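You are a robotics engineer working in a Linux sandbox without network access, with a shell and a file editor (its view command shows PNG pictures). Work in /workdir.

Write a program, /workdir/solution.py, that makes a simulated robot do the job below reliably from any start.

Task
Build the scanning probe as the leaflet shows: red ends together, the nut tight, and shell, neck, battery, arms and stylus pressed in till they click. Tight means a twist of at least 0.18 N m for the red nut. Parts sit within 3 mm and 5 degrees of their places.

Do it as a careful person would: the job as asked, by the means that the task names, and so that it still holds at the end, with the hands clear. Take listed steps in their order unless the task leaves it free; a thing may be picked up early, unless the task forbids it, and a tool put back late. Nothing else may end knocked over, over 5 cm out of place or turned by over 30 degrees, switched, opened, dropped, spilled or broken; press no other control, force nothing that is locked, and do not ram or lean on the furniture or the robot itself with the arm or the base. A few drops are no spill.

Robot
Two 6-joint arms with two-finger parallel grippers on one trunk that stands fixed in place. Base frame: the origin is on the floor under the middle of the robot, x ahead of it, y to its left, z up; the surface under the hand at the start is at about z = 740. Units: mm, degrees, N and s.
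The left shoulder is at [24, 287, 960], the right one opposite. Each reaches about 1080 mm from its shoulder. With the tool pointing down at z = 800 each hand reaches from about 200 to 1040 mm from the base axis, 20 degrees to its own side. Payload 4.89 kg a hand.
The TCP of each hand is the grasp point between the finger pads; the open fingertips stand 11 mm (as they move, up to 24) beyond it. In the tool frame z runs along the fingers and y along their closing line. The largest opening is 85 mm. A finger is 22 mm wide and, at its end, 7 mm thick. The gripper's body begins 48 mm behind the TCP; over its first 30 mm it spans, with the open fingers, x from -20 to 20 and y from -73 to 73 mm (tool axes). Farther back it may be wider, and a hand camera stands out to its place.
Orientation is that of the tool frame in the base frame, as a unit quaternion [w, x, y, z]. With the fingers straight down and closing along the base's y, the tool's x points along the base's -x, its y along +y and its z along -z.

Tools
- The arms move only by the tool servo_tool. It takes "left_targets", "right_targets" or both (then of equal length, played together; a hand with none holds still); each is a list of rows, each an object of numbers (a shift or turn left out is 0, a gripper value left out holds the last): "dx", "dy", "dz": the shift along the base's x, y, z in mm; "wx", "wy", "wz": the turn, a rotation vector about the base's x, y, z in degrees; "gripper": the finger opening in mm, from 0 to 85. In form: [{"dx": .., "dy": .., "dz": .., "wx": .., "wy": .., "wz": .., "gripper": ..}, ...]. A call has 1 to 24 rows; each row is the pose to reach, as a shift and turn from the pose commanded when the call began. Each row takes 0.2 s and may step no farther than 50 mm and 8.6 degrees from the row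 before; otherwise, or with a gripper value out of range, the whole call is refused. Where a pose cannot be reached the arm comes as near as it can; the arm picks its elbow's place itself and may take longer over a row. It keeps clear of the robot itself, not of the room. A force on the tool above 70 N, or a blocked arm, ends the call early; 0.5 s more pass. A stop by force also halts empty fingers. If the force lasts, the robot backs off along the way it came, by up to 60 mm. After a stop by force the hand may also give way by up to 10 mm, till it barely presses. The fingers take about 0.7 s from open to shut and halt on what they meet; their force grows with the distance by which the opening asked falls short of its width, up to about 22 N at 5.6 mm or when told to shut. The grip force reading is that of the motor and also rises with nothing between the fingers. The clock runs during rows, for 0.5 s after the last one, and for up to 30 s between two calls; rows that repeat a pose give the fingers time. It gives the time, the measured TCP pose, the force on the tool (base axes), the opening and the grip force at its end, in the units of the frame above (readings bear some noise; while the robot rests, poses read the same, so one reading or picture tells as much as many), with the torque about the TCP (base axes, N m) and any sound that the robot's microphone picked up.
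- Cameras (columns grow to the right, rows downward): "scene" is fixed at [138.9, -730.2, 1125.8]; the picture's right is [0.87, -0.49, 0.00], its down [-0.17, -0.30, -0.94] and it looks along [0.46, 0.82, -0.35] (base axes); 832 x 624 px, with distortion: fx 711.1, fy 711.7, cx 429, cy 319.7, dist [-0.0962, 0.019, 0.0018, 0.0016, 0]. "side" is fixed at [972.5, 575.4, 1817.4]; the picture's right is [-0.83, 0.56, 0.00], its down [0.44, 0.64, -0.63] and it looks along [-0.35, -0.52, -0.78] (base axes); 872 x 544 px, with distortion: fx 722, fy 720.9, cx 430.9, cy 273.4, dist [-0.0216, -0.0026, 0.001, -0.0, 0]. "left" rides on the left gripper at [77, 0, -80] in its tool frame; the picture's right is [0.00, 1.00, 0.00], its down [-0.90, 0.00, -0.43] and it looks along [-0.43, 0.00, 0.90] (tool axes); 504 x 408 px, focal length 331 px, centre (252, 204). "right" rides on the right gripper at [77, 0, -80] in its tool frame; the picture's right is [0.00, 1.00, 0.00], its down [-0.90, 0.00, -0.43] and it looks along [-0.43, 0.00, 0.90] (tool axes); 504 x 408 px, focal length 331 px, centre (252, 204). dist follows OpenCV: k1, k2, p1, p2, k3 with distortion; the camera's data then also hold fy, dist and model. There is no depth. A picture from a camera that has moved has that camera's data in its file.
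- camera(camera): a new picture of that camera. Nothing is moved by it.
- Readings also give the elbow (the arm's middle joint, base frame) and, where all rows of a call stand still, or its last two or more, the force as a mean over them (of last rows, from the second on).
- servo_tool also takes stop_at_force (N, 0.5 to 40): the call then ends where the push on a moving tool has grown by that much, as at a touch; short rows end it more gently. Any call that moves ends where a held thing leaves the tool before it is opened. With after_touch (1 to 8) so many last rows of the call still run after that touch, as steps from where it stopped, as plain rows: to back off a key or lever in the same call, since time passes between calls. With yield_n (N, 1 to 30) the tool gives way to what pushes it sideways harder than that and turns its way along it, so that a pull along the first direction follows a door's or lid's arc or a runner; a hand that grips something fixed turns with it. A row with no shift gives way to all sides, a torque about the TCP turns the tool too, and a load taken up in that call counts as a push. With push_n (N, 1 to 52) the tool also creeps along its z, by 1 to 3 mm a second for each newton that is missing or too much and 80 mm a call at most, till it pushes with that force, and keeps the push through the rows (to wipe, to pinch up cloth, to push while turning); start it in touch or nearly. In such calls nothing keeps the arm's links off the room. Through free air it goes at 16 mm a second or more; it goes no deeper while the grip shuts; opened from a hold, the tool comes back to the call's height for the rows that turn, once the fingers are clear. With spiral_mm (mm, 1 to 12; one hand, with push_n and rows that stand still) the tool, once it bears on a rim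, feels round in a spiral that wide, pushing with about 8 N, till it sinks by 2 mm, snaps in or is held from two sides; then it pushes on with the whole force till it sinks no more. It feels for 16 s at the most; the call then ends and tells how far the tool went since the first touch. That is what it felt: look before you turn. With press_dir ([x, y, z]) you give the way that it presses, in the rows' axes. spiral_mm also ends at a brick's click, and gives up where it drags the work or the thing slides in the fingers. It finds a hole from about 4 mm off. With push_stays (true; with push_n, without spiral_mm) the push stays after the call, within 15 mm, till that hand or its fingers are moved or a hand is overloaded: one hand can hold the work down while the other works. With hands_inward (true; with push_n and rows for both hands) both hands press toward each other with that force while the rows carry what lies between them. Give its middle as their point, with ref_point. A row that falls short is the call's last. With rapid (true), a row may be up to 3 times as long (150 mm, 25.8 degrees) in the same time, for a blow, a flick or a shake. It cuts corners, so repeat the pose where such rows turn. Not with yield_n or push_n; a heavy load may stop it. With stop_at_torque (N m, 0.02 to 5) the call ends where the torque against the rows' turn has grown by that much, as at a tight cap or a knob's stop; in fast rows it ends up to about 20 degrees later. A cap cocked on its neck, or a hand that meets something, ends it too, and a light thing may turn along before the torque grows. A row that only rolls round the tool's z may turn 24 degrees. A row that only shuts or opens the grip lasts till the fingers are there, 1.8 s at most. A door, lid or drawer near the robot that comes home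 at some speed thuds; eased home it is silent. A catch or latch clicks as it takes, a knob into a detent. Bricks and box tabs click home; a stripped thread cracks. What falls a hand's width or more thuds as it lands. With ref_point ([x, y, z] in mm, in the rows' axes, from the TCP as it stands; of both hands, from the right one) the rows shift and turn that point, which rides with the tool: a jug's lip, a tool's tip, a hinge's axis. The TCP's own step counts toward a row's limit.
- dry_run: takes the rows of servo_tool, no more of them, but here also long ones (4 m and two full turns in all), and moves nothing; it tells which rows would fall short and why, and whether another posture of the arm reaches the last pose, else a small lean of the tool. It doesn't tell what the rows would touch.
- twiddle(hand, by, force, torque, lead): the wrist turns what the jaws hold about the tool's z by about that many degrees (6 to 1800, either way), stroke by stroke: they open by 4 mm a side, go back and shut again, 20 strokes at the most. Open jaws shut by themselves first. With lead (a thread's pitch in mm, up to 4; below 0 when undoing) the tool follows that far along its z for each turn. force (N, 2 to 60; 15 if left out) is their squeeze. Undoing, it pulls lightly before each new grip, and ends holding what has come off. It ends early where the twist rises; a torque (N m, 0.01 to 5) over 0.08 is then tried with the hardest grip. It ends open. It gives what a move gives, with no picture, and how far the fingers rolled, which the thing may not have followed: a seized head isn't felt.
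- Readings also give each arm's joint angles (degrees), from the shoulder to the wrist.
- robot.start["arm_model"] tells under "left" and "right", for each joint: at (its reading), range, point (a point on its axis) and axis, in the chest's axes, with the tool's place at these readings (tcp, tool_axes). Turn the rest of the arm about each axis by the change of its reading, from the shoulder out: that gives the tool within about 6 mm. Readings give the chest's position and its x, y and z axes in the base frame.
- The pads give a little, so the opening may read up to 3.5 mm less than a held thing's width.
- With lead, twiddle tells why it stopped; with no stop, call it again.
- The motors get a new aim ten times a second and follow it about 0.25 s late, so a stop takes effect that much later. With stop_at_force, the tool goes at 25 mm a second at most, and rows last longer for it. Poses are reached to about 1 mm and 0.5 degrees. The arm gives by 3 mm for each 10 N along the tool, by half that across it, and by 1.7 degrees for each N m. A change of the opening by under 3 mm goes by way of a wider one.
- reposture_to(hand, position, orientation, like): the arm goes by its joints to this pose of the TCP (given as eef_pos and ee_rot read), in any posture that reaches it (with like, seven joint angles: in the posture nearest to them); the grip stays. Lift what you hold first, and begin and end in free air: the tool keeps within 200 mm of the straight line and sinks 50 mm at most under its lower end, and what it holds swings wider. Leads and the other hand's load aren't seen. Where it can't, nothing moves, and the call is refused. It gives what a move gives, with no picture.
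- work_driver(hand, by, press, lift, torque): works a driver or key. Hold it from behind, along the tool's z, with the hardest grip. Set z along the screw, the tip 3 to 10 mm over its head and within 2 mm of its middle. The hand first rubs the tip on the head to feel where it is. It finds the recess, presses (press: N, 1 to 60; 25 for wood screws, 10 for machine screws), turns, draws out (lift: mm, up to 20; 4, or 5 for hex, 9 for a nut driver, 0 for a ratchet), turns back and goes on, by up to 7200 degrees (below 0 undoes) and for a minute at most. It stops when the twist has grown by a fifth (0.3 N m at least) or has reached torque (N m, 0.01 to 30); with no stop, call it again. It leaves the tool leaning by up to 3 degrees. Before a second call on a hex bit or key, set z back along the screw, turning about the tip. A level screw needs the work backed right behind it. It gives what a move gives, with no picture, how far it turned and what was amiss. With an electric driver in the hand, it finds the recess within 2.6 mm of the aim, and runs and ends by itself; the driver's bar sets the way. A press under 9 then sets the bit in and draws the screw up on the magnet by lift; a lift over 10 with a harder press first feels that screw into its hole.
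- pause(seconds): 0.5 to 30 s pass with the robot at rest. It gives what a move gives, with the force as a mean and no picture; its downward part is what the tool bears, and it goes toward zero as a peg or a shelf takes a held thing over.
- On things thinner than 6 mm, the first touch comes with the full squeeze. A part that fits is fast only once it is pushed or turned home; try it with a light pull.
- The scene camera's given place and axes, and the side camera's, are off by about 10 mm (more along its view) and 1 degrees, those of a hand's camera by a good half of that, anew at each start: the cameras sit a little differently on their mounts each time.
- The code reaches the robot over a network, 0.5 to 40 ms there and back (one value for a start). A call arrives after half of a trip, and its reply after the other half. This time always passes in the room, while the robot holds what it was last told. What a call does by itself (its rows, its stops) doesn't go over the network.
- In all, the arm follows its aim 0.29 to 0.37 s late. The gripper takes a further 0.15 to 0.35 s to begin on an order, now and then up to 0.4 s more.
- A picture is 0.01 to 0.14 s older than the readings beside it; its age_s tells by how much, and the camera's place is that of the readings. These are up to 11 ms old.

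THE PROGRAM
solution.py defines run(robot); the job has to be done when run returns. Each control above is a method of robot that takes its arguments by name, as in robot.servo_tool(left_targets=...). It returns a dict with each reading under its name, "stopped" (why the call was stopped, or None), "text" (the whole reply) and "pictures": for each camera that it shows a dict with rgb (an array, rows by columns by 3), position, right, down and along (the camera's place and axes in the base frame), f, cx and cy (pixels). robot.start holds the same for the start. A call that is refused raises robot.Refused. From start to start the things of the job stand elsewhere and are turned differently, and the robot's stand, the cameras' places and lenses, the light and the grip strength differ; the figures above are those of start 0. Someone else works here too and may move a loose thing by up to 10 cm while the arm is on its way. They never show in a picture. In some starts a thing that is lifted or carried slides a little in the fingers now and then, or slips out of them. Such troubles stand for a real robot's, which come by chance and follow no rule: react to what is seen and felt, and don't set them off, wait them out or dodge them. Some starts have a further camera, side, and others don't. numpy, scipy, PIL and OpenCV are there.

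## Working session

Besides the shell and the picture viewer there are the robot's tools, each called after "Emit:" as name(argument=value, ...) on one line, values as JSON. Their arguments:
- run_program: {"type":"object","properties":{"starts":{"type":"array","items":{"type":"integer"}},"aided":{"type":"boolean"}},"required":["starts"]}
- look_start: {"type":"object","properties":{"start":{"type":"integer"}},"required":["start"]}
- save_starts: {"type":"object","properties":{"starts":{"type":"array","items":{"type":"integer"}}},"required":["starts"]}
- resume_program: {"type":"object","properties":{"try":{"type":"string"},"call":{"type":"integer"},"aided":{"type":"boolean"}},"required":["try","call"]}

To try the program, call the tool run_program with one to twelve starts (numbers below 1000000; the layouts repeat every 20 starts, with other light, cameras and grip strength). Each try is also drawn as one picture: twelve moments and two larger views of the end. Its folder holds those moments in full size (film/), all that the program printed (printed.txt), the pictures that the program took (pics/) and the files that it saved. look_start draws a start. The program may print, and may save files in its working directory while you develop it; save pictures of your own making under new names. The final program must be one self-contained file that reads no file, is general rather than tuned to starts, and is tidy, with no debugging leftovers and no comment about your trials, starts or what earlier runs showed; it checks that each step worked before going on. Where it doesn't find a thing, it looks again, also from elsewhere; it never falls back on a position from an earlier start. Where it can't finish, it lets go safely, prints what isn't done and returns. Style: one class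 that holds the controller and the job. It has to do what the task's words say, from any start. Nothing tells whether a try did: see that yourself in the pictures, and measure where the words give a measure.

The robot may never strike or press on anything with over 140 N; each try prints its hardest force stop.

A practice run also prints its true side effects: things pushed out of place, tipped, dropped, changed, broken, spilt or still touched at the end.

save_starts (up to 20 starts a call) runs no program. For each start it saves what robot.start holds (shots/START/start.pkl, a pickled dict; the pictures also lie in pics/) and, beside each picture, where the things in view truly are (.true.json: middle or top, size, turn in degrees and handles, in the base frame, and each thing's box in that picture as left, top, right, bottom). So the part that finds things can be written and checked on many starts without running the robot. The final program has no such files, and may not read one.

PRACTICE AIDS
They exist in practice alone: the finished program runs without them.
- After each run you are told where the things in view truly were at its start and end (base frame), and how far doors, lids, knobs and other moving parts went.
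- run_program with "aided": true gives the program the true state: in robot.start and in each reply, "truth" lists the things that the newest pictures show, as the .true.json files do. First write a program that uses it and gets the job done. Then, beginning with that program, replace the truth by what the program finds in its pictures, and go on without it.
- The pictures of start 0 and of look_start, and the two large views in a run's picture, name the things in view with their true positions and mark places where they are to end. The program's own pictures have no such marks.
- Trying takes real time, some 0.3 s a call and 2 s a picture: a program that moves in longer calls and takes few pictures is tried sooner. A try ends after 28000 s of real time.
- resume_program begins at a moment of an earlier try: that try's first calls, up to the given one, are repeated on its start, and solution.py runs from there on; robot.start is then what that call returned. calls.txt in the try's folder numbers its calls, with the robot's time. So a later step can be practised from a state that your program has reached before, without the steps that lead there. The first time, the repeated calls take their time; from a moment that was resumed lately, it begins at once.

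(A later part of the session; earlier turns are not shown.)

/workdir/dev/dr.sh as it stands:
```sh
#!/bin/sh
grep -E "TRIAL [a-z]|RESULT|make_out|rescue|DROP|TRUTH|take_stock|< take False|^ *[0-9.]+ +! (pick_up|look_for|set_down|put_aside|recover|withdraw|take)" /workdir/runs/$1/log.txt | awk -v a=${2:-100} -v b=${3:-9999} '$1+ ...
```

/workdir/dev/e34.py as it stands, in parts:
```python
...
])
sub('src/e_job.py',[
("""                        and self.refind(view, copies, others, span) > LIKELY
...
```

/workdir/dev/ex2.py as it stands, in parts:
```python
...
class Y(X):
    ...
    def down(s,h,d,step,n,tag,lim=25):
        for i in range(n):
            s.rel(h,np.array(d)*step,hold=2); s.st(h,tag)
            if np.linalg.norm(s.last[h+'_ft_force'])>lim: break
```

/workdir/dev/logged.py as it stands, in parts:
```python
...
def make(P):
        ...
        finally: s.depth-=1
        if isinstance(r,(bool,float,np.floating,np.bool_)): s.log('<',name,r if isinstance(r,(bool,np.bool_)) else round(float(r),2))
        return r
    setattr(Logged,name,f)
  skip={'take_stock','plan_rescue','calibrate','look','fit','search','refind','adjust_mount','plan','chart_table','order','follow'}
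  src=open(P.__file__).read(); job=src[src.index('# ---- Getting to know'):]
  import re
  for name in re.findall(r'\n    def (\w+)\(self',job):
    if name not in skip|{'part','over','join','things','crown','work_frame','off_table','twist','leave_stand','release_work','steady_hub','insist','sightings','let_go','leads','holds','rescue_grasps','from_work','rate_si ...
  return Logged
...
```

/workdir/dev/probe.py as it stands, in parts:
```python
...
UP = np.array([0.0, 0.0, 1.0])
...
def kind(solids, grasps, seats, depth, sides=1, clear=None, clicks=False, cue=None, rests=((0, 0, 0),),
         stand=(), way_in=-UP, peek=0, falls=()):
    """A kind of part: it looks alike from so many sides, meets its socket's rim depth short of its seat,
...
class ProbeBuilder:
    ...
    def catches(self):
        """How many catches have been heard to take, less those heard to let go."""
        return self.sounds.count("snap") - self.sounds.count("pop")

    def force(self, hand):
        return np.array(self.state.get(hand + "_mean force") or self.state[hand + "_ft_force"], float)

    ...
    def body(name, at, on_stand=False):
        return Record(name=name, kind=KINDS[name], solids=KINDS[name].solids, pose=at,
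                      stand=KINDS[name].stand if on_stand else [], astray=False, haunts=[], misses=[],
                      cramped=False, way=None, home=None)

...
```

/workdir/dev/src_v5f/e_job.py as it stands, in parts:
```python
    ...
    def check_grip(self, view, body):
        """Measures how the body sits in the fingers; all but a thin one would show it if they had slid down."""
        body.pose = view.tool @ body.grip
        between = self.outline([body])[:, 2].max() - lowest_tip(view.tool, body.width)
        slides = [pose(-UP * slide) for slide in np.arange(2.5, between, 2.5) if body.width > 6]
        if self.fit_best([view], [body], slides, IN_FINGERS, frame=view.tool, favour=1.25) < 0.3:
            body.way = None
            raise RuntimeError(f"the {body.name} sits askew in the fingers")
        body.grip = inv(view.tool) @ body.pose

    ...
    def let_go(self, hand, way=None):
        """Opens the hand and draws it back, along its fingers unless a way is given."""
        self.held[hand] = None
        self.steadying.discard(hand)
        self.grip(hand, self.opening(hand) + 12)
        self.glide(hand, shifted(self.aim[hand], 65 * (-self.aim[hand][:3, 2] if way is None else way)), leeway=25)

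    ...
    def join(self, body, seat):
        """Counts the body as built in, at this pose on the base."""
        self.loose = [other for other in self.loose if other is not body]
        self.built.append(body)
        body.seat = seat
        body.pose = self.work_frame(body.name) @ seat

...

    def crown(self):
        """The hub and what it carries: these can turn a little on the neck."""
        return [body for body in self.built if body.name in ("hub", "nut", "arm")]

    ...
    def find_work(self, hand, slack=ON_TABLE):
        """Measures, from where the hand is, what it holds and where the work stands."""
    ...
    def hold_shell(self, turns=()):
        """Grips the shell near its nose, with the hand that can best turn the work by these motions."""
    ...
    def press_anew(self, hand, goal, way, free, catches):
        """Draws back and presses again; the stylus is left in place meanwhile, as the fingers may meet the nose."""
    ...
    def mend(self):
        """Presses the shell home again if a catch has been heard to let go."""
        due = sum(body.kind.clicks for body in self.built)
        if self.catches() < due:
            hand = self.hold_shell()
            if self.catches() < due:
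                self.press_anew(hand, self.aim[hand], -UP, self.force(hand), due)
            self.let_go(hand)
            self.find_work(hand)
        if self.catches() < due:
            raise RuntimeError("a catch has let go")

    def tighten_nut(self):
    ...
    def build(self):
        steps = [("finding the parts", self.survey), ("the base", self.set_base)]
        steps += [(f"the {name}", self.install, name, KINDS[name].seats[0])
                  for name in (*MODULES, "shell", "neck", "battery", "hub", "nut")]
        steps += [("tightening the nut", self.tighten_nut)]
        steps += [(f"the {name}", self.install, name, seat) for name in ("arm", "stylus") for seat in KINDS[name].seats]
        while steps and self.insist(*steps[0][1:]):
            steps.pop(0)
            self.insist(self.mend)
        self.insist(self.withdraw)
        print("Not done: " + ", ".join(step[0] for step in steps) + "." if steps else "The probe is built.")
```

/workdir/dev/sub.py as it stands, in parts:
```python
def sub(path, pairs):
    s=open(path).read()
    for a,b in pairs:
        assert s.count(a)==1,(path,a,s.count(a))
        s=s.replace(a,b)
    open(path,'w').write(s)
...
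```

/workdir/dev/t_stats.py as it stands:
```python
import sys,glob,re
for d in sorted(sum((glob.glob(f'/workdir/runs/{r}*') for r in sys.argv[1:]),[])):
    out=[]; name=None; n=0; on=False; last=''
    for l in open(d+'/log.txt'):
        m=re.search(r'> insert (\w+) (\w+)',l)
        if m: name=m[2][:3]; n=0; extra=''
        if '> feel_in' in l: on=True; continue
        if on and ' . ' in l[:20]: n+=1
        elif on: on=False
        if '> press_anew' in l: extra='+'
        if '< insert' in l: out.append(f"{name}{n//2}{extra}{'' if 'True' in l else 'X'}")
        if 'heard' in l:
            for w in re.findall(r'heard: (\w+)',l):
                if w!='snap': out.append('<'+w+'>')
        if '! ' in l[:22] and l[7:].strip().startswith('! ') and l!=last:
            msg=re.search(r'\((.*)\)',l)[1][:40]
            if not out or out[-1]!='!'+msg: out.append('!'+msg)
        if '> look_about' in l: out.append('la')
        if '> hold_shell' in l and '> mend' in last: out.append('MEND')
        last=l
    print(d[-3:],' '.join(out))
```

Emit:
run_program(starts=[166,167,168,169,180,181,183,5003], aided=true)

```text
start 166: the program ran to its end; ended at 946 s after 435 calls; force stops 0; side effects: none; picture: runs/031_start166/film.png
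truly, at the start (base frame, mm): scanner base middle [803.0, 263.0, 755.0], turned -3.0 degrees; laser module middle [708.0, 91.0, 755.0], turned 152.0 degrees; camera module middle [810.0, 345.0, 755.0], turned -15.0 degrees; circuit board middle [690.0, 302.0, 759.0], turned -90.0 degrees; target hub middle [676.0, -324.0, 751.0], turned -8.0 degrees; scanner shell middle [546.0, 118.0, 765.0], turned 57.0 degrees; scanner neck middle [653.0, -48.0, 790.0], turned -96.0 degrees; grey battery middle [743.0, 173.0, 753.0], turned -66.0 degrees; red nut middle [564.0, -6.0, 748.0], turned -106.0 degrees; probe stylus middle [684.0, -236.0, 764.0], turned -90.0 degrees; target arm middle [802.0, -55.0, 763.0], turned -90.0 degrees; target arm middle [802.0, -105.0, 763.0], turned -90.0 degrees; target arm middle [802.0, -156.0, 763.0], turned -90.0 degrees; target arm middle [802.0, -206.0, 763.0], turned -90.0 degrees; module carton middle [1000.0, -370.0, 770.0], turned -95.0 degrees
truly, at the end (base frame, mm): scanner base middle [510.0, 249.0, 755.0], turned -89.0 degrees; laser module middle [509.0, 292.0, 776.0], turned -119.0 degrees; camera module middle [512.0, 208.0, 776.0], turned 91.0 degrees; circuit board middle [510.0, 249.0, 777.0], turned -89.0 degrees; target hub middle [510.0, 281.0, 874.0], turned -179.0 degrees; scanner shell middle [510.0, 241.0, 782.0], turned -89.0 degrees; scanner neck middle [510.0, 281.0, 849.0], turned 1.0 degrees; grey battery middle [511.0, 214.0, 812.0], turned 91.0 degrees; red nut middle [510.0, 281.0, 893.0], turned -38.0 degrees; probe stylus middle [512.0, 133.0, 780.0], turned 1.0 degrees; target arm middle [568.0, 282.0, 874.0], turned 91.0 degrees; target arm middle [510.0, 338.0, 874.0], turned -179.0 degrees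; target arm middle [453.0, 280.0, 874.0], turned -89.0 degrees; target arm middle [511.0, 224.0, 874.0], turned 1.0 degrees
The probe is built.
t 945.6 real 1446 built 14 {'snap': 8} twist 0.1

start 167: the program ran to its end; ended at 1005 s after 445 calls; force stops 0; side effects: none; picture: runs/031_start167/film.png
truly, at the start (base frame, mm): scanner base middle [472.0, -132.0, 755.0], turned 50.0 degrees; laser module middle [610.0, -140.0, 755.0], turned 93.0 degrees; camera module middle [469.0, 192.0, 755.0], turned 68.0 degrees; circuit board middle [540.0, 152.0, 759.0], turned -90.0 degrees; target hub middle [444.0, -343.0, 751.0], turned 75.0 degrees; scanner shell middle [600.0, 23.0, 765.0], turned 84.0 degrees; scanner neck middle [690.0, 61.0, 790.0], turned 54.0 degrees; grey battery middle [728.0, -18.0, 753.0], turned -170.0 degrees; red nut middle [741.0, -127.0, 748.0], turned -20.0 degrees; probe stylus middle [534.0, -386.0, 764.0], turned -90.0 degrees; target arm middle [652.0, -205.0, 763.0], turned -90.0 degrees; target arm middle [652.0, -255.0, 763.0], turned -90.0 degrees; target arm middle [652.0, -306.0, 763.0], turned -90.0 degrees; target arm middle [652.0, -356.0, 763.0], turned -90.0 degrees; module carton middle [850.0, -520.0, 770.0], turned -95.0 degrees; scanner leaflet middle [895.0, -38.0, 873.0], turned -88.0 degrees
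truly, at the end (base frame, mm): scanner base middle [442.0, 11.0, 755.0], turned -89.0 degrees; laser module middle [441.0, 54.0, 776.0], turned 175.0 degrees; camera module middle [442.0, -31.0, 776.0], turned 1.0 degrees; circuit board middle [441.0, 11.0, 777.0], turned -89.0 degrees; target hub middle [442.0, 43.0, 874.0], turned 90.0 degrees; scanner shell middle [442.0, 3.0, 782.0], turned -89.0 degrees; scanner neck middle [441.0, 43.0, 849.0], turned 90.0 degrees; grey battery middle [442.0, -24.0, 812.0], turned -89.0 degrees; red nut middle [441.0, 43.0, 893.0], turned -71.0 degrees; probe stylus middle [443.0, -105.0, 780.0], turned 1.0 degrees; target arm middle [499.0, 44.0, 874.0], turned 90.0 degrees; target arm middle [441.0, 101.0, 874.0], turned -180.0 degrees; target arm middle [384.0, 43.0, 874.0], turned -90.0 degrees; target arm middle [442.0, -14.0, 874.0], turned 0.0 degrees
The probe is built.
t 1004.8 real 1493 built 14 {'snap': 8} twist -0.2

start 168: the program ran to its end; ended at 992 s after 447 calls; force stops 0; side effects: none; picture: runs/031_start168/film.png
truly, at the start (base frame, mm): scanner base middle [479.0, -128.0, 755.0], turned -28.0 degrees; laser module middle [689.0, 229.0, 755.0], turned 145.0 degrees; camera module middle [410.0, 207.0, 755.0], turned -11.0 degrees; circuit board middle [540.0, 252.0, 759.0], turned -90.0 degrees; target hub middle [545.0, -392.0, 751.0], turned 136.0 degrees; scanner shell middle [467.0, 360.0, 765.0], turned -150.0 degrees; scanner neck middle [550.0, -17.0, 790.0], turned -166.0 degrees; grey battery middle [553.0, 68.0, 753.0], turned 156.0 degrees; red nut middle [418.0, 124.0, 748.0], turned 156.0 degrees; probe stylus middle [534.0, -286.0, 764.0], turned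 -90.0 degrees; target arm middle [652.0, -104.0, 763.0], turned -90.0 degrees; target arm middle [652.0, -154.0, 763.0], turned -90.0 degrees; target arm middle [652.0, -206.0, 763.0], turned -90.0 degrees; target arm middle [652.0, -256.0, 763.0], turned -90.0 degrees; module carton middle [850.0, -420.0, 770.0], turned -95.0 degrees; scanner leaflet middle [917.0, 23.0, 873.0], turned -94.0 degrees
truly, at the end (base frame, mm): scanner base middle [677.0, 80.0, 755.0], turned -90.0 degrees; laser module middle [677.0, 123.0, 776.0], turned 142.0 degrees; camera module middle [678.0, 38.0, 776.0], turned -90.0 degrees; circuit board middle [677.0, 80.0, 777.0], turned -90.0 degrees; target hub middle [677.0, 112.0, 874.0], turned -179.0 degrees; scanner shell middle [677.0, 72.0, 782.0], turned -90.0 degrees; scanner neck middle [677.0, 112.0, 849.0], turned -179.0 degrees; grey battery middle [677.0, 45.0, 812.0], turned -90.0 degrees; red nut middle [677.0, 112.0, 893.0], turned 142.0 degrees; probe stylus middle [678.0, -36.0, 780.0], turned 0.0 degrees; target arm middle [735.0, 113.0, 874.0], turned 91.0 degrees; target arm middle [677.0, 169.0, 874.0], turned -179.0 degrees; target arm middle [620.0, 112.0, 874.0], turned -89.0 degrees; target arm middle [678.0, 55.0, 874.0], turned 1.0 degrees
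The probe is built.
t 991.6 real 1507 built 14 {'snap': 8} twist 0.2

start 169: the program ran to its end; ended at 967 s after 438 calls; force stops 0; side effects: none; picture: runs/031_start169/film.png
truly, at the start (base frame, mm): scanner base middle [481.0, -55.0, 755.0], turned -5.0 degrees; laser module middle [664.0, 130.0, 755.0], turned -142.0 degrees; camera module middle [553.0, 196.0, 755.0], turned 121.0 degrees; circuit board middle [490.0, 202.0, 759.0], turned -90.0 degrees; target hub middle [432.0, -203.0, 751.0], turned -3.0 degrees; scanner shell middle [347.0, 71.0, 765.0], turned 96.0 degrees; scanner neck middle [690.0, 7.0, 790.0], turned -172.0 degrees; grey battery middle [558.0, 40.0, 753.0], turned 36.0 degrees; red nut middle [693.0, -358.0, 748.0], turned -31.0 degrees; probe stylus middle [484.0, -336.0, 764.0], turned -90.0 degrees; target arm middle [602.0, -155.0, 763.0], turned -90.0 degrees; target arm middle [602.0, -205.0, 763.0], turned -90.0 degrees; target arm middle [602.0, -256.0, 763.0], turned -90.0 degrees; target arm middle [602.0, -306.0, 763.0], turned -90.0 degrees; module carton middle [800.0, -470.0, 770.0], turned -95.0 degrees; scanner leaflet middle [849.0, -98.0, 873.0], turned -90.0 degrees
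truly, at the end (base frame, mm): scanner base middle [459.0, 61.0, 755.0], turned -89.0 degrees; laser module middle [458.0, 104.0, 776.0], turned -51.0 degrees; camera module middle [461.0, 19.0, 776.0], turned 1.0 degrees; circuit board middle [459.0, 61.0, 777.0], turned -89.0 degrees; target hub middle [459.0, 93.0, 874.0], turned 1.0 degrees; scanner shell middle [459.0, 53.0, 782.0], turned -89.0 degrees; scanner neck middle [459.0, 93.0, 849.0], turned -179.0 degrees; grey battery middle [460.0, 26.0, 812.0], turned 91.0 degrees; red nut middle [459.0, 93.0, 893.0], turned -26.0 degrees; probe stylus middle [461.0, -55.0, 780.0], turned 1.0 degrees; target arm middle [516.0, 94.0, 874.0], turned 91.0 degrees; target arm middle [458.0, 151.0, 874.0], turned -179.0 degrees; target arm middle [402.0, 92.0, 874.0], turned -89.0 degrees; target arm middle [460.0, 36.0, 874.0], turned 1.0 degrees; battery carton middle [780.0, 380.0, 770.0], turned -84.0 degrees
The probe is built.
t 966.6 real 1498 built 14 {'snap': 8} twist 0.2

start 180: the program ran to its end; ended at 951 s after 426 calls; force stops 0; side effects: none; picture: runs/031_start180/film.png
truly, at the start (base frame, mm): scanner base middle [513.0, -147.0, 755.0], turned -105.0 degrees; laser module middle [684.0, 84.0, 755.0], turned 137.0 degrees; camera module middle [753.0, -20.0, 755.0], turned -173.0 degrees; circuit board middle [540.0, 202.0, 759.0], turned -90.0 degrees; target hub middle [435.0, -341.0, 751.0], turned 171.0 degrees; scanner shell middle [400.0, 189.0, 765.0], turned -120.0 degrees; scanner neck middle [547.0, 110.0, 790.0], turned 60.0 degrees; grey battery middle [585.0, 15.0, 753.0], turned 10.0 degrees; red nut middle [633.0, -66.0, 748.0], turned -150.0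 degrees; probe stylus middle [534.0, -336.0, 764.0], turned -90.0 degrees; target arm middle [652.0, -155.0, 763.0], turned -90.0 degrees; target arm middle [652.0, -205.0, 763.0], turned -90.0 degrees; target arm middle [652.0, -256.0, 763.0], turned -90.0 degrees; target arm middle [652.0, -306.0, 763.0], turned -90.0 degrees; module carton middle [850.0, -470.0, 770.0], turned -95.0 degrees
truly, at the end (base frame, mm): scanner base middle [420.0, 19.0, 755.0], turned -89.0 degrees; laser module middle [419.0, 62.0, 776.0], turned -157.0 degrees; camera module middle [421.0, -23.0, 776.0], turned -89.0 degrees; circuit board middle [420.0, 18.0, 777.0], turned -89.0 degrees; target hub middle [420.0, 51.0, 874.0], turned -89.0 degrees; scanner shell middle [420.0, 11.0, 782.0], turned -89.0 degrees; scanner neck middle [420.0, 51.0, 849.0], turned -179.0 degrees; grey battery middle [421.0, -16.0, 812.0], turned 91.0 degrees; red nut middle [420.0, 51.0, 893.0], turned -84.0 degrees; probe stylus middle [422.0, -97.0, 780.0], turned 1.0 degrees; target arm middle [477.0, 52.0, 874.0], turned 91.0 degrees; target arm middle [419.0, 108.0, 874.0], turned -179.0 degrees; target arm middle [362.0, 50.0, 874.0], turned -89.0 degrees; target arm middle [420.0, -7.0, 874.0], turned 1.0 degrees
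The probe is built.
t 950.8 real 1458 built 14 {'snap': 8} twist -0.0

start 181: the program ran to its end; ended at 1052 s after 457 calls; force stops 0; side effects: none; picture: runs/031_start181/film.png
truly, at the start (base frame, mm): scanner base middle [597.0, 24.0, 755.0], turned 88.0 degrees; laser module middle [672.0, 101.0, 755.0], turned 78.0 degrees; camera module middle [502.0, -78.0, 755.0], turned -62.0 degrees; circuit board middle [540.0, 252.0, 759.0], turned -90.0 degrees; target hub middle [523.0, 38.0, 751.0], turned 103.0 degrees; scanner shell middle [665.0, 217.0, 765.0], turned -138.0 degrees; scanner neck middle [671.0, -32.0, 790.0], turned 169.0 degrees; grey battery middle [499.0, 187.0, 753.0], turned -123.0 degrees; red nut middle [729.0, -82.0, 748.0], turned 90.0 degrees; probe stylus middle [534.0, -286.0, 764.0], turned -90.0 degrees; target arm middle [652.0, -105.0, 763.0], turned -90.0 degrees; target arm middle [652.0, -155.0, 763.0], turned -90.0 degrees; target arm middle [652.0, -206.0, 763.0], turned -90.0 degrees; target arm middle [652.0, -256.0, 763.0], turned -90.0 degrees; module carton middle [850.0, -420.0, 770.0], turned -95.0 degrees
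truly, at the end (base frame, mm): scanner base middle [402.0, 60.0, 755.0], turned -89.0 degrees; laser module middle [401.0, 103.0, 776.0], turned 58.0 degrees; camera module middle [402.0, 18.0, 776.0], turned 1.0 degrees; circuit board middle [401.0, 60.0, 777.0], turned -89.0 degrees; target hub middle [401.0, 92.0, 874.0], turned 90.0 degrees; scanner shell middle [402.0, 52.0, 782.0], turned -89.0 degrees; scanner neck middle [401.0, 92.0, 849.0], turned -179.0 degrees; grey battery middle [402.0, 25.0, 812.0], turned 91.0 degrees; red nut middle [401.0, 92.0, 893.0], turned 37.0 degrees; probe stylus middle [403.0, -56.0, 780.0], turned 1.0 degrees; target arm middle [458.0, 92.0, 874.0], turned 90.0 degrees; target arm middle [401.0, 149.0, 874.0], turned -180.0 degrees; target arm middle [344.0, 91.0, 874.0], turned -90.0 degrees; target arm middle [401.0, 34.0, 874.0], turned 0.0 degrees
The probe is built.
t 1052.3 real 1525 built 14 {'snap': 8} twist -0.5

start 183: the program ran to its end; ended at 934 s after 433 calls; force stops 0; side effects: none; picture: runs/031_start183/film.png
truly, at the start (base frame, mm): scanner base middle [589.0, -49.0, 755.0], turned -103.0 degrees; laser module middle [858.0, 94.0, 755.0], turned -162.0 degrees; camera module middle [764.0, 208.0, 755.0], turned 162.0 degrees; circuit board middle [690.0, 352.0, 759.0], turned -90.0 degrees; target hub middle [686.0, 137.0, 751.0], turned -49.0 degrees; scanner shell middle [827.0, 376.0, 765.0], turned 98.0 degrees; scanner neck middle [902.0, 206.0, 790.0], turned 75.0 degrees; grey battery middle [537.0, 192.0, 753.0], turned -156.0 degrees; red nut middle [774.0, 87.0, 748.0], turned -30.0 degrees; probe stylus middle [684.0, -186.0, 764.0], turned -90.0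 degrees; target arm middle [802.0, -5.0, 763.0], turned -90.0 degrees; target arm middle [802.0, -55.0, 763.0], turned -90.0 degrees; target arm middle [802.0, -106.0, 763.0], turned -90.0 degrees; target arm middle [802.0, -156.0, 763.0], turned -90.0 degrees; battery carton middle [980.0, 530.0, 770.0], turned -84.0 degrees
truly, at the end (base frame, mm): scanner base middle [488.0, 72.0, 755.0], turned -89.0 degrees; laser module middle [486.0, 115.0, 776.0], turned -179.0 degrees; camera module middle [489.0, 30.0, 776.0], turned 91.0 degrees; circuit board middle [487.0, 72.0, 777.0], turned -89.0 degrees; target hub middle [487.0, 104.0, 874.0], turned 1.0 degrees; scanner shell middle [488.0, 64.0, 782.0], turned -89.0 degrees; scanner neck middle [487.0, 104.0, 849.0], turned 91.0 degrees; grey battery middle [488.0, 37.0, 812.0], turned -89.0 degrees; red nut middle [487.0, 104.0, 893.0], turned -54.0 degrees; probe stylus middle [490.0, -44.0, 780.0], turned 1.0 degrees; target arm middle [545.0, 105.0, 874.0], turned 91.0 degrees; target arm middle [486.0, 161.0, 874.0], turned -179.0 degrees; target arm middle [430.0, 103.0, 874.0], turned -89.0 degrees; target arm middle [488.0, 47.0, 874.0], turned 1.0 degrees
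The probe is built.
t 934.1 real 1459 built 14 {'snap': 8} twist 0.0

start 5003: the program ran to its end; ended at 2127 s after 987 calls; force stops 0; side effects: none; picture: runs/031_start5003/film.png
truly, at the start (base frame, mm): scanner base middle [589.0, -49.0, 755.0], turned -103.0 degrees; laser module middle [858.0, 94.0, 755.0], turned -162.0 degrees; camera module middle [764.0, 208.0, 755.0], turned 162.0 degrees; circuit board middle [690.0, 352.0, 759.0], turned -90.0 degrees; target hub middle [686.0, 137.0, 751.0], turned -49.0 degrees; scanner shell middle [827.0, 376.0, 765.0], turned 98.0 degrees; scanner neck middle [902.0, 206.0, 790.0], turned 75.0 degrees; grey battery middle [537.0, 192.0, 753.0], turned -156.0 degrees; red nut middle [774.0, 87.0, 748.0], turned -30.0 degrees; probe stylus middle [684.0, -186.0, 764.0], turned -90.0 degrees; target arm middle [802.0, -5.0, 763.0], turned -90.0 degrees; target arm middle [802.0, -55.0, 763.0], turned -90.0 degrees; target arm middle [802.0, -106.0, 763.0], turned -90.0 degrees; target arm middle [802.0, -156.0, 763.0], turned -90.0 degrees
truly, at the end (base frame, mm): scanner base middle [491.0, 74.0, 755.0], turned -89.0 degrees; laser module middle [490.0, 117.0, 776.0], turned 7.0 degrees; camera module middle [492.0, 32.0, 776.0], turned 91.0 degrees; circuit board middle [491.0, 74.0, 777.0], turned -89.0 degrees; target hub middle [491.0, 106.0, 874.0], turned 0.0 degrees; scanner shell middle [492.0, 66.0, 782.0], turned -89.0 degrees; scanner neck middle [491.0, 106.0, 849.0], turned -89.0 degrees; grey battery middle [492.0, 39.0, 812.0], turned -89.0 degrees; red nut middle [491.0, 106.0, 893.0], turned -39.0 degrees; probe stylus middle [493.0, -42.0, 780.0],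 turned 1.0 degrees; target arm middle [548.0, 106.0, 874.0], turned -90.0 degrees; target arm middle [491.0, 163.0, 874.0], turned -180.0 degrees; target arm middle [434.0, 105.0, 874.0], turned -90.0 degrees; target arm middle [491.0, 48.0, 874.0], turned 0.0 degrees
Mishap: the laser has slipped.
Mishap: the board has slipped.
Mishap: the camera has slipped.
Mishap: the neck has slipped.
Mishap: the battery has slipped.
Mishap: the hub has slipped.
Mishap: the nut has slipped.
Mishap: the arm has slipped.
Mishap: the arm has slipped.
The probe is built.
t 2127.3 real 2469 built 14 {'thud': 1, 'snap': 8} twist -0.4
```

```bash
cd /workdir/dev
cp -r src src_v5f; python3 t_stats.py 031 2>&1 | tail -50; for r in ../runs/031_*; do echo $r $(grep -c "take False" $r/log.txt) $(grep -c "insert False" $r/log.txt) $(grep -c "rescue" $r/log.txt) $(grep -c "approach False" $r/log.txt); done
```

```text
166 la la las2 boa1 cam1 she1 nec1 bat1 hub1 nut1 arm2 arm2 arm1 arm1 sty1
167 la la la las1 boa3 cam1 she2 nec2 bat1 hub2 nut1 arm2 arm1 arm2 arm3 sty1
168 la la las1 boa3 cam1 she1 nec6 la bat1 hub1 nut2 arm1 arm1 arm1 arm2 sty1
169 la la la las1 boa1 cam1 she1 nec1 bat1 hub1 nut1 arm4 arm2 arm2 arm3 sty1
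180 la la las1 boa1 cam1 she1 nec1 bat1 hub1 nut1 arm4 arm1 arm1 arm1 sty1
181 la la la la las1 boa1 cam1 she1 nec2 bat1 hub1 nut1 arm1 arm1 arm1 arm1 sty1
183 la la las6 boa1 cam5 she1 nec1 bat1 hub1 nut1 arm1 arm1 arm1 arm1 sty1
003 la la la !'the laser has slipped' la la las1 !'the board has slipped' la la la boa2 !'the camera has slipped' la la la la cam2 she1 !'the neck has slipped' la la la nec1 !'the battery has slipped' la bat1 !'the hub has slipped' la hub1 !'the nut has slipped' la nut2 !'the arm has slipped' la !'the arm has slipped' la la arm3 arm2 arm2 arm2 sty1
../runs/031_start166 0 0 0 0
../runs/031_start167 0 0 0 1
../runs/031_start168 0 0 0 1
../runs/031_start169 0 0 0 1
../runs/031_start180 0 0 0 0
../runs/031_start181 0 0 2 1
../runs/031_start183 0 0 0 0
../runs/031_start5003 0 0 8 1
```

```bash
cd /workdir/dev; ./dr.sh 031_start5003 60 2200 | head -70; grep -A12 "> check_modules" ../runs/031_start5003/log.txt | grep -v "^ *[0-9.]* *\. " | cut -c1-140 | head -30; grep "< proud" ../runs/031_start5003/log.txt | awk '{printf "%s:%s ",$1,$4}'
```

```text
 96.7 TRUTH scanner base [494 -41 755.] -115.0 tilt 0
 122.1 make_out base [493.4 -41.1] 0.63 [493.7 -40.8 740.2] y-114.6 up [0 -0 1.]
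 150.2 TRUTH scanner base [490 69 755.] -90.0 tilt 0
 168.8 DROP laser z 89
 173.5 > take_stock
 177.2 TRUTH laser module [863 164 751.] 170.0 tilt 90
 220.5 make_out laser [863.5 165.2] 0.70 [866.1 179 750.9] y-10.5 up [0 1 0.]
 220.5 rescue laser left 271.4 [866.1 179 750.9] y-10.5 up [0 1 0.] -> [-0 0 1.] at [863.5 165 749.1] [-27 79.5] w 22 36
 276.3 TRUTH laser module [685 31 755.] 8.0 tilt 0
 290.8 make_out laser [685.7 31.] 0.71 [685.5 31.4 738.8] y1.4 up [0 -0 1.]
 315.0 TRUTH laser module [490 111 799.] 6.0 tilt 0
 325.9 TRUTH laser module [488 112 776.] 6.0 tilt 0
 340.8 DROP board z 88
 346.0 > take_stock
 351.6 TRUTH circuit board [683 323 745.] 90.0 tilt 99
 409.3 make_out board [682.9 323.] 0.49 [681.7 338.4 747.4] y86.9 up [-1 0 -0.2]
 409.3 rescue board left 260.1 [681.7 338.4 747.4] y86.9 up [-1 0 -0.2] -> [-0 -0 1.] at [683.1 316.5 748.3] [-27 93.4] w 34 48
 451.8 TRUTH circuit board [475 285 756.] -87.0 tilt 0
 466.8 make_out board [475.5 285.3] 0.83 [475.4 285 740.] y92.5 up [0 0 1.]
 489.0 TRUTH circuit board [489 69 800.] -90.0 tilt 0
 504.0 TRUTH circuit board [490 69 777.] -89.0 tilt 0
 519.1 DROP camera z 82
 524.6 > take_stock
 530.7 TRUTH camera module [646 251 755.] 159.0 tilt 90
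 589.0 make_out camera [645.5 250.5] 0.51 [631.1 257.1 755.] y68.5 up [0 1 -0.]
 589.0 rescue camera left 215.0 [631.1 257.1 755.] y68.5 up [0 1 -0.] -> [0 1 0.] at [645.2 251.5 752.2] [-0 -21.5] w 30 44
 619.1 TRUTH camera module [476 286 755.] -2.0 tilt 90
 634.2 make_out camera [474.8 286.4] 0.52 [461.4 286.5 754.4] y88.1 up [-0 1 -0.]
 634.2 rescue camera right 261.6 [461.4 286.5 754.4] y88.1 up [-0 1 -0.] -> [-0 0 1.] at [475.3 286 751.9] [-27 178.1] w 31 45
 686.1 TRUTH camera module [564 -106 755.] 20.0 tilt 0
 701.7 make_out camera [562.6 -105.2] 0.64 [564.2 -106.2 740.] y20.4 up [-0 0 1.]
 724.1 TRUTH camera module [489 28 798.] 90.0 tilt 0
 735.9 TRUTH camera module [489 27 776.] 91.0 tilt 0
 766.1 TRUTH scanner shell [560 60 835.] -89.0 tilt 0
 780.8 TRUTH scanner shell [490 61 782.] -90.0 tilt 0
 795.2 DROP neck z 137
 801.1 > take_stock
 804.2 TRUTH scanner neck [843 165 754.] 75.0 tilt 90
 847.0 make_out neck [841.5 170.2] 0.60 [793.9 178.8 754.4] y74.8 up [-0 1 -0.]
 847.0 rescue neck left 215.0 [793.9 178.8 754.4] y74.8 up [-0 1 -0.] -> [0 1 -0.] at [842.4 165.6 751.7] [-0 -15.2] w 29 43
 889.0 TRUTH scanner neck [535 -154 754.] 55.0 tilt 90
 904.5 make_out neck [531.7 -150.5] 0.63 [493.8 -125.5 754.4] y55.1 up [-0 1 -0.]
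 904.5 rescue neck right 265.7 [493.8 -125.5 754.4] y55.1 up [-0 1 -0.] -> [0 0 1.] at [534 -153.5 752.] [-27 145.1] w 29 43
 950.0 TRUTH scanner neck [490 -120 790.] -65.0 tilt 0
 965.6 make_out neck [489.7 -119.9] 0.81 [490.1 -119.8 740.] y25.2 up [-0 -0 1.]
 991.5 TRUTH scanner neck [490 102 872.] -90.0 tilt 0
1004.6 TRUTH scanner neck [489 101 849.] -90.0 tilt 0
1025.2 DROP battery z 218
1031.4 > take_stock
1035.4 TRUTH grey battery [535 187 753.] -154.0 tilt 0
1079.3 make_out battery [534.3 186.3] 0.68 [535.2 186.4 740.] y25.9 up [0 -0 1.]
1107.7 TRUTH grey battery [489 35 834.] -90.0 tilt 0
1118.1 TRUTH grey battery [490 33 812.] -89.0 tilt 0
1137.6 DROP hub z 52
1143.4 > take_stock
1148.1 TRUTH hub [677 133 751.] -40.0 tilt 0
1190.8 make_out hub [676.5 133.3] 0.79 [676.6 132.9 740.] y49.9 up [-0 0 1.]
1215.7 TRUTH hub [489 100 927.] 1.0 tilt 0
1233.2 TRUTH hub [490 100 874.] 0.0 tilt 0
1248.2 DROP nut z 53
1253.4 > take_stock
1258.2 TRUTH red nut [770 87 748.] -23.0 tilt 0
1302.0 make_out nut [770.3 87.5] 0.85 [770.4 87.4 740.] y-0.0 up [-0 0 1.]
1328.5 TRUTH red nut [489 99 924.] -22.0 tilt 1
1595.9 DROP arm z 84
1604.4 > take_stock
1614.2 TRUTH arm [685 -23 749.] -87.0 tilt 90
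1654.5 make_out arm [684.6 -22.9] 0.68 [639.2 -24.9 749.2] y-177.2 up [-0 0 1.]
1654.5 rescue arm left 275.0 [639.2 -24.9 749.2] y-177.2 up [-0 0 1.] -> [0 0 1.] at [684.7 -22.7 747.2] [-0 2.8] w 13 27
1680.6 DROP arm z 50
 173.5    > check_modules 
 173.5    > look_round left
 177.2     TRUTH laser module [863. 164. 751.] 170.0 tilt 90
 177.2     LOOK 23 left
 179.8     LOOK 24 left
 182.4     LOOK 25 left
 184.9     LOOK 26 left
 184.9    > look_round right
--
 346.0    > check_modules 
 346.0     > look_about left
 351.6      TRUTH circuit board [683. 323. 745.] 90.0 tilt 99
 351.6      LOOK 44 left
 356.1      LOOK 45 left
 360.7      LOOK 46 left
 360.7     > find_work left
 360.7      LOOK 47 left
 360.7      fit 47 base 2 0.80 [489.5  69.2 740. ] y-89.7 d [0.2 0.2 0. ] [-0.  -0.  -0.2]
--
 524.6    > check_modules 
 524.6     > look_about left
 530.7      TRUTH camera module [646. 251. 755.] 159.0 tilt 90
 530.7      LOOK 69 left
 535.3      LOOK 70 left
 539.8      LOOK 71 left
 539.8     > find_work left
 539.8      LOOK 72 left
 539.8      fit 72 base 3 0.81 [489.3  69.3 740. ] y-89.6 d [0.3 0.1 0. ] [-0.  -0.  -0.1]
--
 801.1    > check_modules 
325.9:-2.7 360.7:-0.52 360.7:-0.5 360.7:-0.06 504.0:0.07 539.8:-0.52 539.8:-0.52 539.8:-0.05 539.8:-0.37 539.8:-0.09 539.8:-0.19 735.9:-0.19 780.8:0.15 1004.6:-0.01 1118.1:-0.18 1233.2:0.55 1344.4:6.57 1543.5:-0.01 1852.0:0.04 1927.0:0.05 2003.3:-0.04 2081.3:0.05 2114.7:-0.03 
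```

View /workdir/runs/031_start181/film.png

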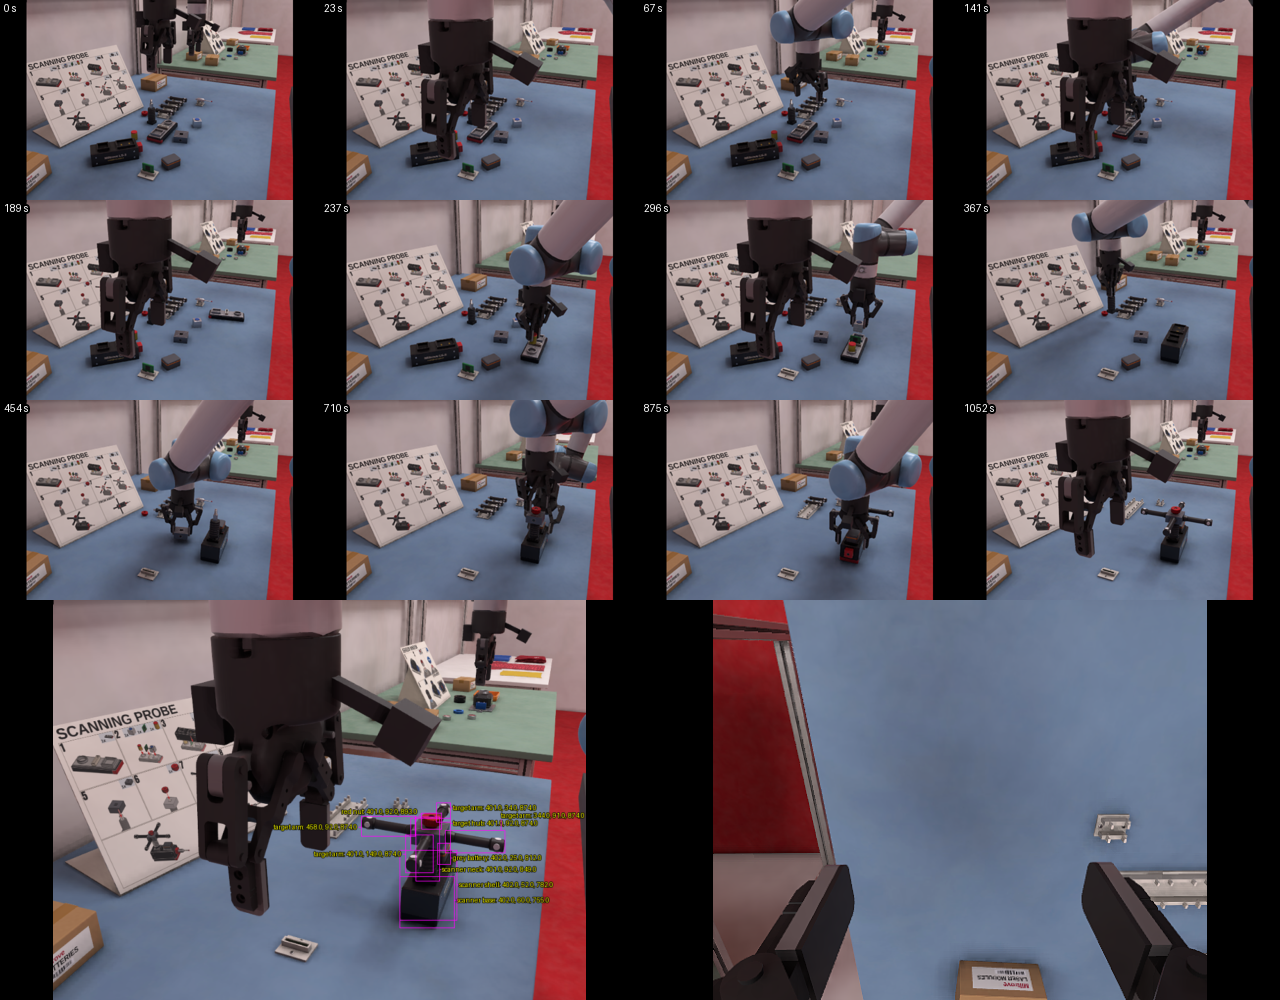

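```bash
cd /workdir/dev; cat > e36.py <<'EOF'
from sub import *
sub('src/e_job.py',[
("""Measures how the body sits in the fingers; all but a thin one would show it if they had slid down.""",
 """Measures how the body sits in the fingers, allowing for a slide unless it is too thin to show one."""),
("""        due = sum(body.kind.clicks for body in self.built)
        if self.catches() < due:
            hand = self.hold_shell()
            if self.catches() < due:
                self.press_anew(hand, self.aim[hand], -UP, self.force(hand), due)
            self.let_go(hand)
            self.find_work(hand)
        if self.catches() < due:
            raise RuntimeError("a catch has let go")
""","""        if self.catches() < self.catches_due():
            hand = self.hold_shell()
            if self.catches() < self.catches_due():
                self.press_anew(hand, self.aim[hand], -UP, self.force(hand), self.catches_due())
            self.let_go(hand)
            self.find_work(hand)
        if self.catches() < self.catches_due():
            raise RuntimeError("a catch has let go")
"""),
("""    def crown(self):""","""    def catches_due(self):
        return sum(body.kind.clicks for body in self.built)

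    def crown(self):"""),
("""        print("Not done: " + ", ".join(step[0] for step in steps) + "." if steps else "The probe is built.")
""","""        undone = [step[0] for step in steps] + ["closing a catch that let go"] * (self.catches() < self.catches_due())
        print(f"Not done: {', '.join(undone)}." if undone else "The probe is built.")
"""),
])
EOF
python3 e36.py; sh mk.sh; sed -i "s/'cluster','has'}/'cluster','has','catches_due'}/" logged.py; awk 'length>120' probe.py
cat > t_unused.py <<'EOF'
import ast,re,builtins
src=open('probe.py').read(); tree=ast.parse(src)
names=[n.name for n in ast.walk(tree) if isinstance(n,ast.FunctionDef)]
for n in tree.body:
    if isinstance(n,ast.Assign): names+=[x.id for t in n.targets for x in ast.walk(t) if isinstance(x,ast.Name)]
    if isinstance(n,(ast.Import,ast.ImportFrom)): names+=[(a.asname or a.name) for a in n.names]
for n in names:
    if len(re.findall(r'\b'+n+r'\b',src))<2: print('unused',n)
import probe
cls=next(n for n in tree.body if isinstance(n,ast.ClassDef) and n.name=='ProbeBuilder')
attrs={n.attr for n in ast.walk(cls) if isinstance(n,ast.Attribute) and isinstance(n.value,ast.Name) and n.value.id=='self' and isinstance(n.ctx,ast.Store)}
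for n in ast.walk(cls):
    if isinstance(n,ast.Attribute) and isinstance(n.value,ast.Name) and n.value.id=='self' and n.attr not in attrs and not hasattr(probe.ProbeBuilder,n.attr): print('missing',n.attr,n.lineno)
for f in ast.walk(tree):
    if isinstance(f,ast.FunctionDef):
        st={n.id for n in ast.walk(f) if isinstance(n,ast.Name) and isinstance(n.ctx,ast.Store)}|{a.arg for g in ast.walk(f) if isinstance(g,(ast.FunctionDef,ast.Lambda)) for a in g.args.args+g.args.kwonlyargs+[x for x in (g.args.vararg,g.args.kwarg) if x]}|{h.name for h in ast.walk(f) if isinstance(h,ast.ExceptHandler)}
        ld={n.id for n in ast.walk(f) if isinstance(n,ast.Name) and isinstance(n.ctx,ast.Load)}
        for x in st-ld-{'_'}: print('unused local',f.name,x)
        for x in ld-st:
            if not hasattr(probe,x) and not hasattr(builtins,x): print('undefined',f.name,x)
        for x in st&set(vars(probe)): print('shadows',f.name,x)
print('no docstring:',[f.name for f in cls.body if isinstance(f,ast.FunctionDef) and not ast.get_docstring(f) and f.end_lineno-f.lineno>5])
EOF
python3 t_unused.py; grep -n "open(\|import \|truth\|print(" probe.py; tail -30 probe.py
```

```text
unused run
unused local hidden self
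no docstring: ['__init__', 'look_round', 'look_for_work', 'set_base', 'build']
6:import re
7:from functools import lru_cache
8:from itertools import product
10:import cv2
11:import numpy as np
12:from numpy.linalg import inv, norm
13:from scipy.spatial import cKDTree
14:from scipy.spatial.transform import Rotation
1659:                print(f"Mishap: {mishap}.")
1678:        print(f"Not done: {', '.join(undone)}." if undone else "The probe is built.")
                    self.recover(keep_hold=attempt == 1)
                    if step not in (self.survey, self.withdraw) and not any(self.held.values()):
                        self.take_stock()
                step(*arguments)
                return True
            except Exception as mishap:
                print(f"Mishap: {mishap}.")
        return False

    def withdraw(self):
        self.recover(keep_hold=False)
        for hand in ("right", "left"):
            self.park(hand)

    def build(self):
        steps = [("finding the parts", self.survey), ("the base", self.set_base)]
        steps += [(f"the {name}", self.install, name, KINDS[name].seats[0])
                  for name in (*MODULES, "shell", "neck", "battery", "hub", "nut")]
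        steps += [("tightening the nut", self.tighten_nut)]
        steps += [(f"the {name}", self.install, name, seat) for name in ("arm", "stylus") for seat in KINDS[name].seats]
        while steps and self.insist(*steps[0][1:]):
            steps.pop(0)
            self.insist(self.mend)
        self.insist(self.withdraw)
        undone = [step[0] for step in steps] + ["closing a catch that let go"] * (self.catches() < self.catches_due())
        print(f"Not done: {', '.join(undone)}." if undone else "The probe is built.")


def run(robot):
    ProbeBuilder(robot).build()
```

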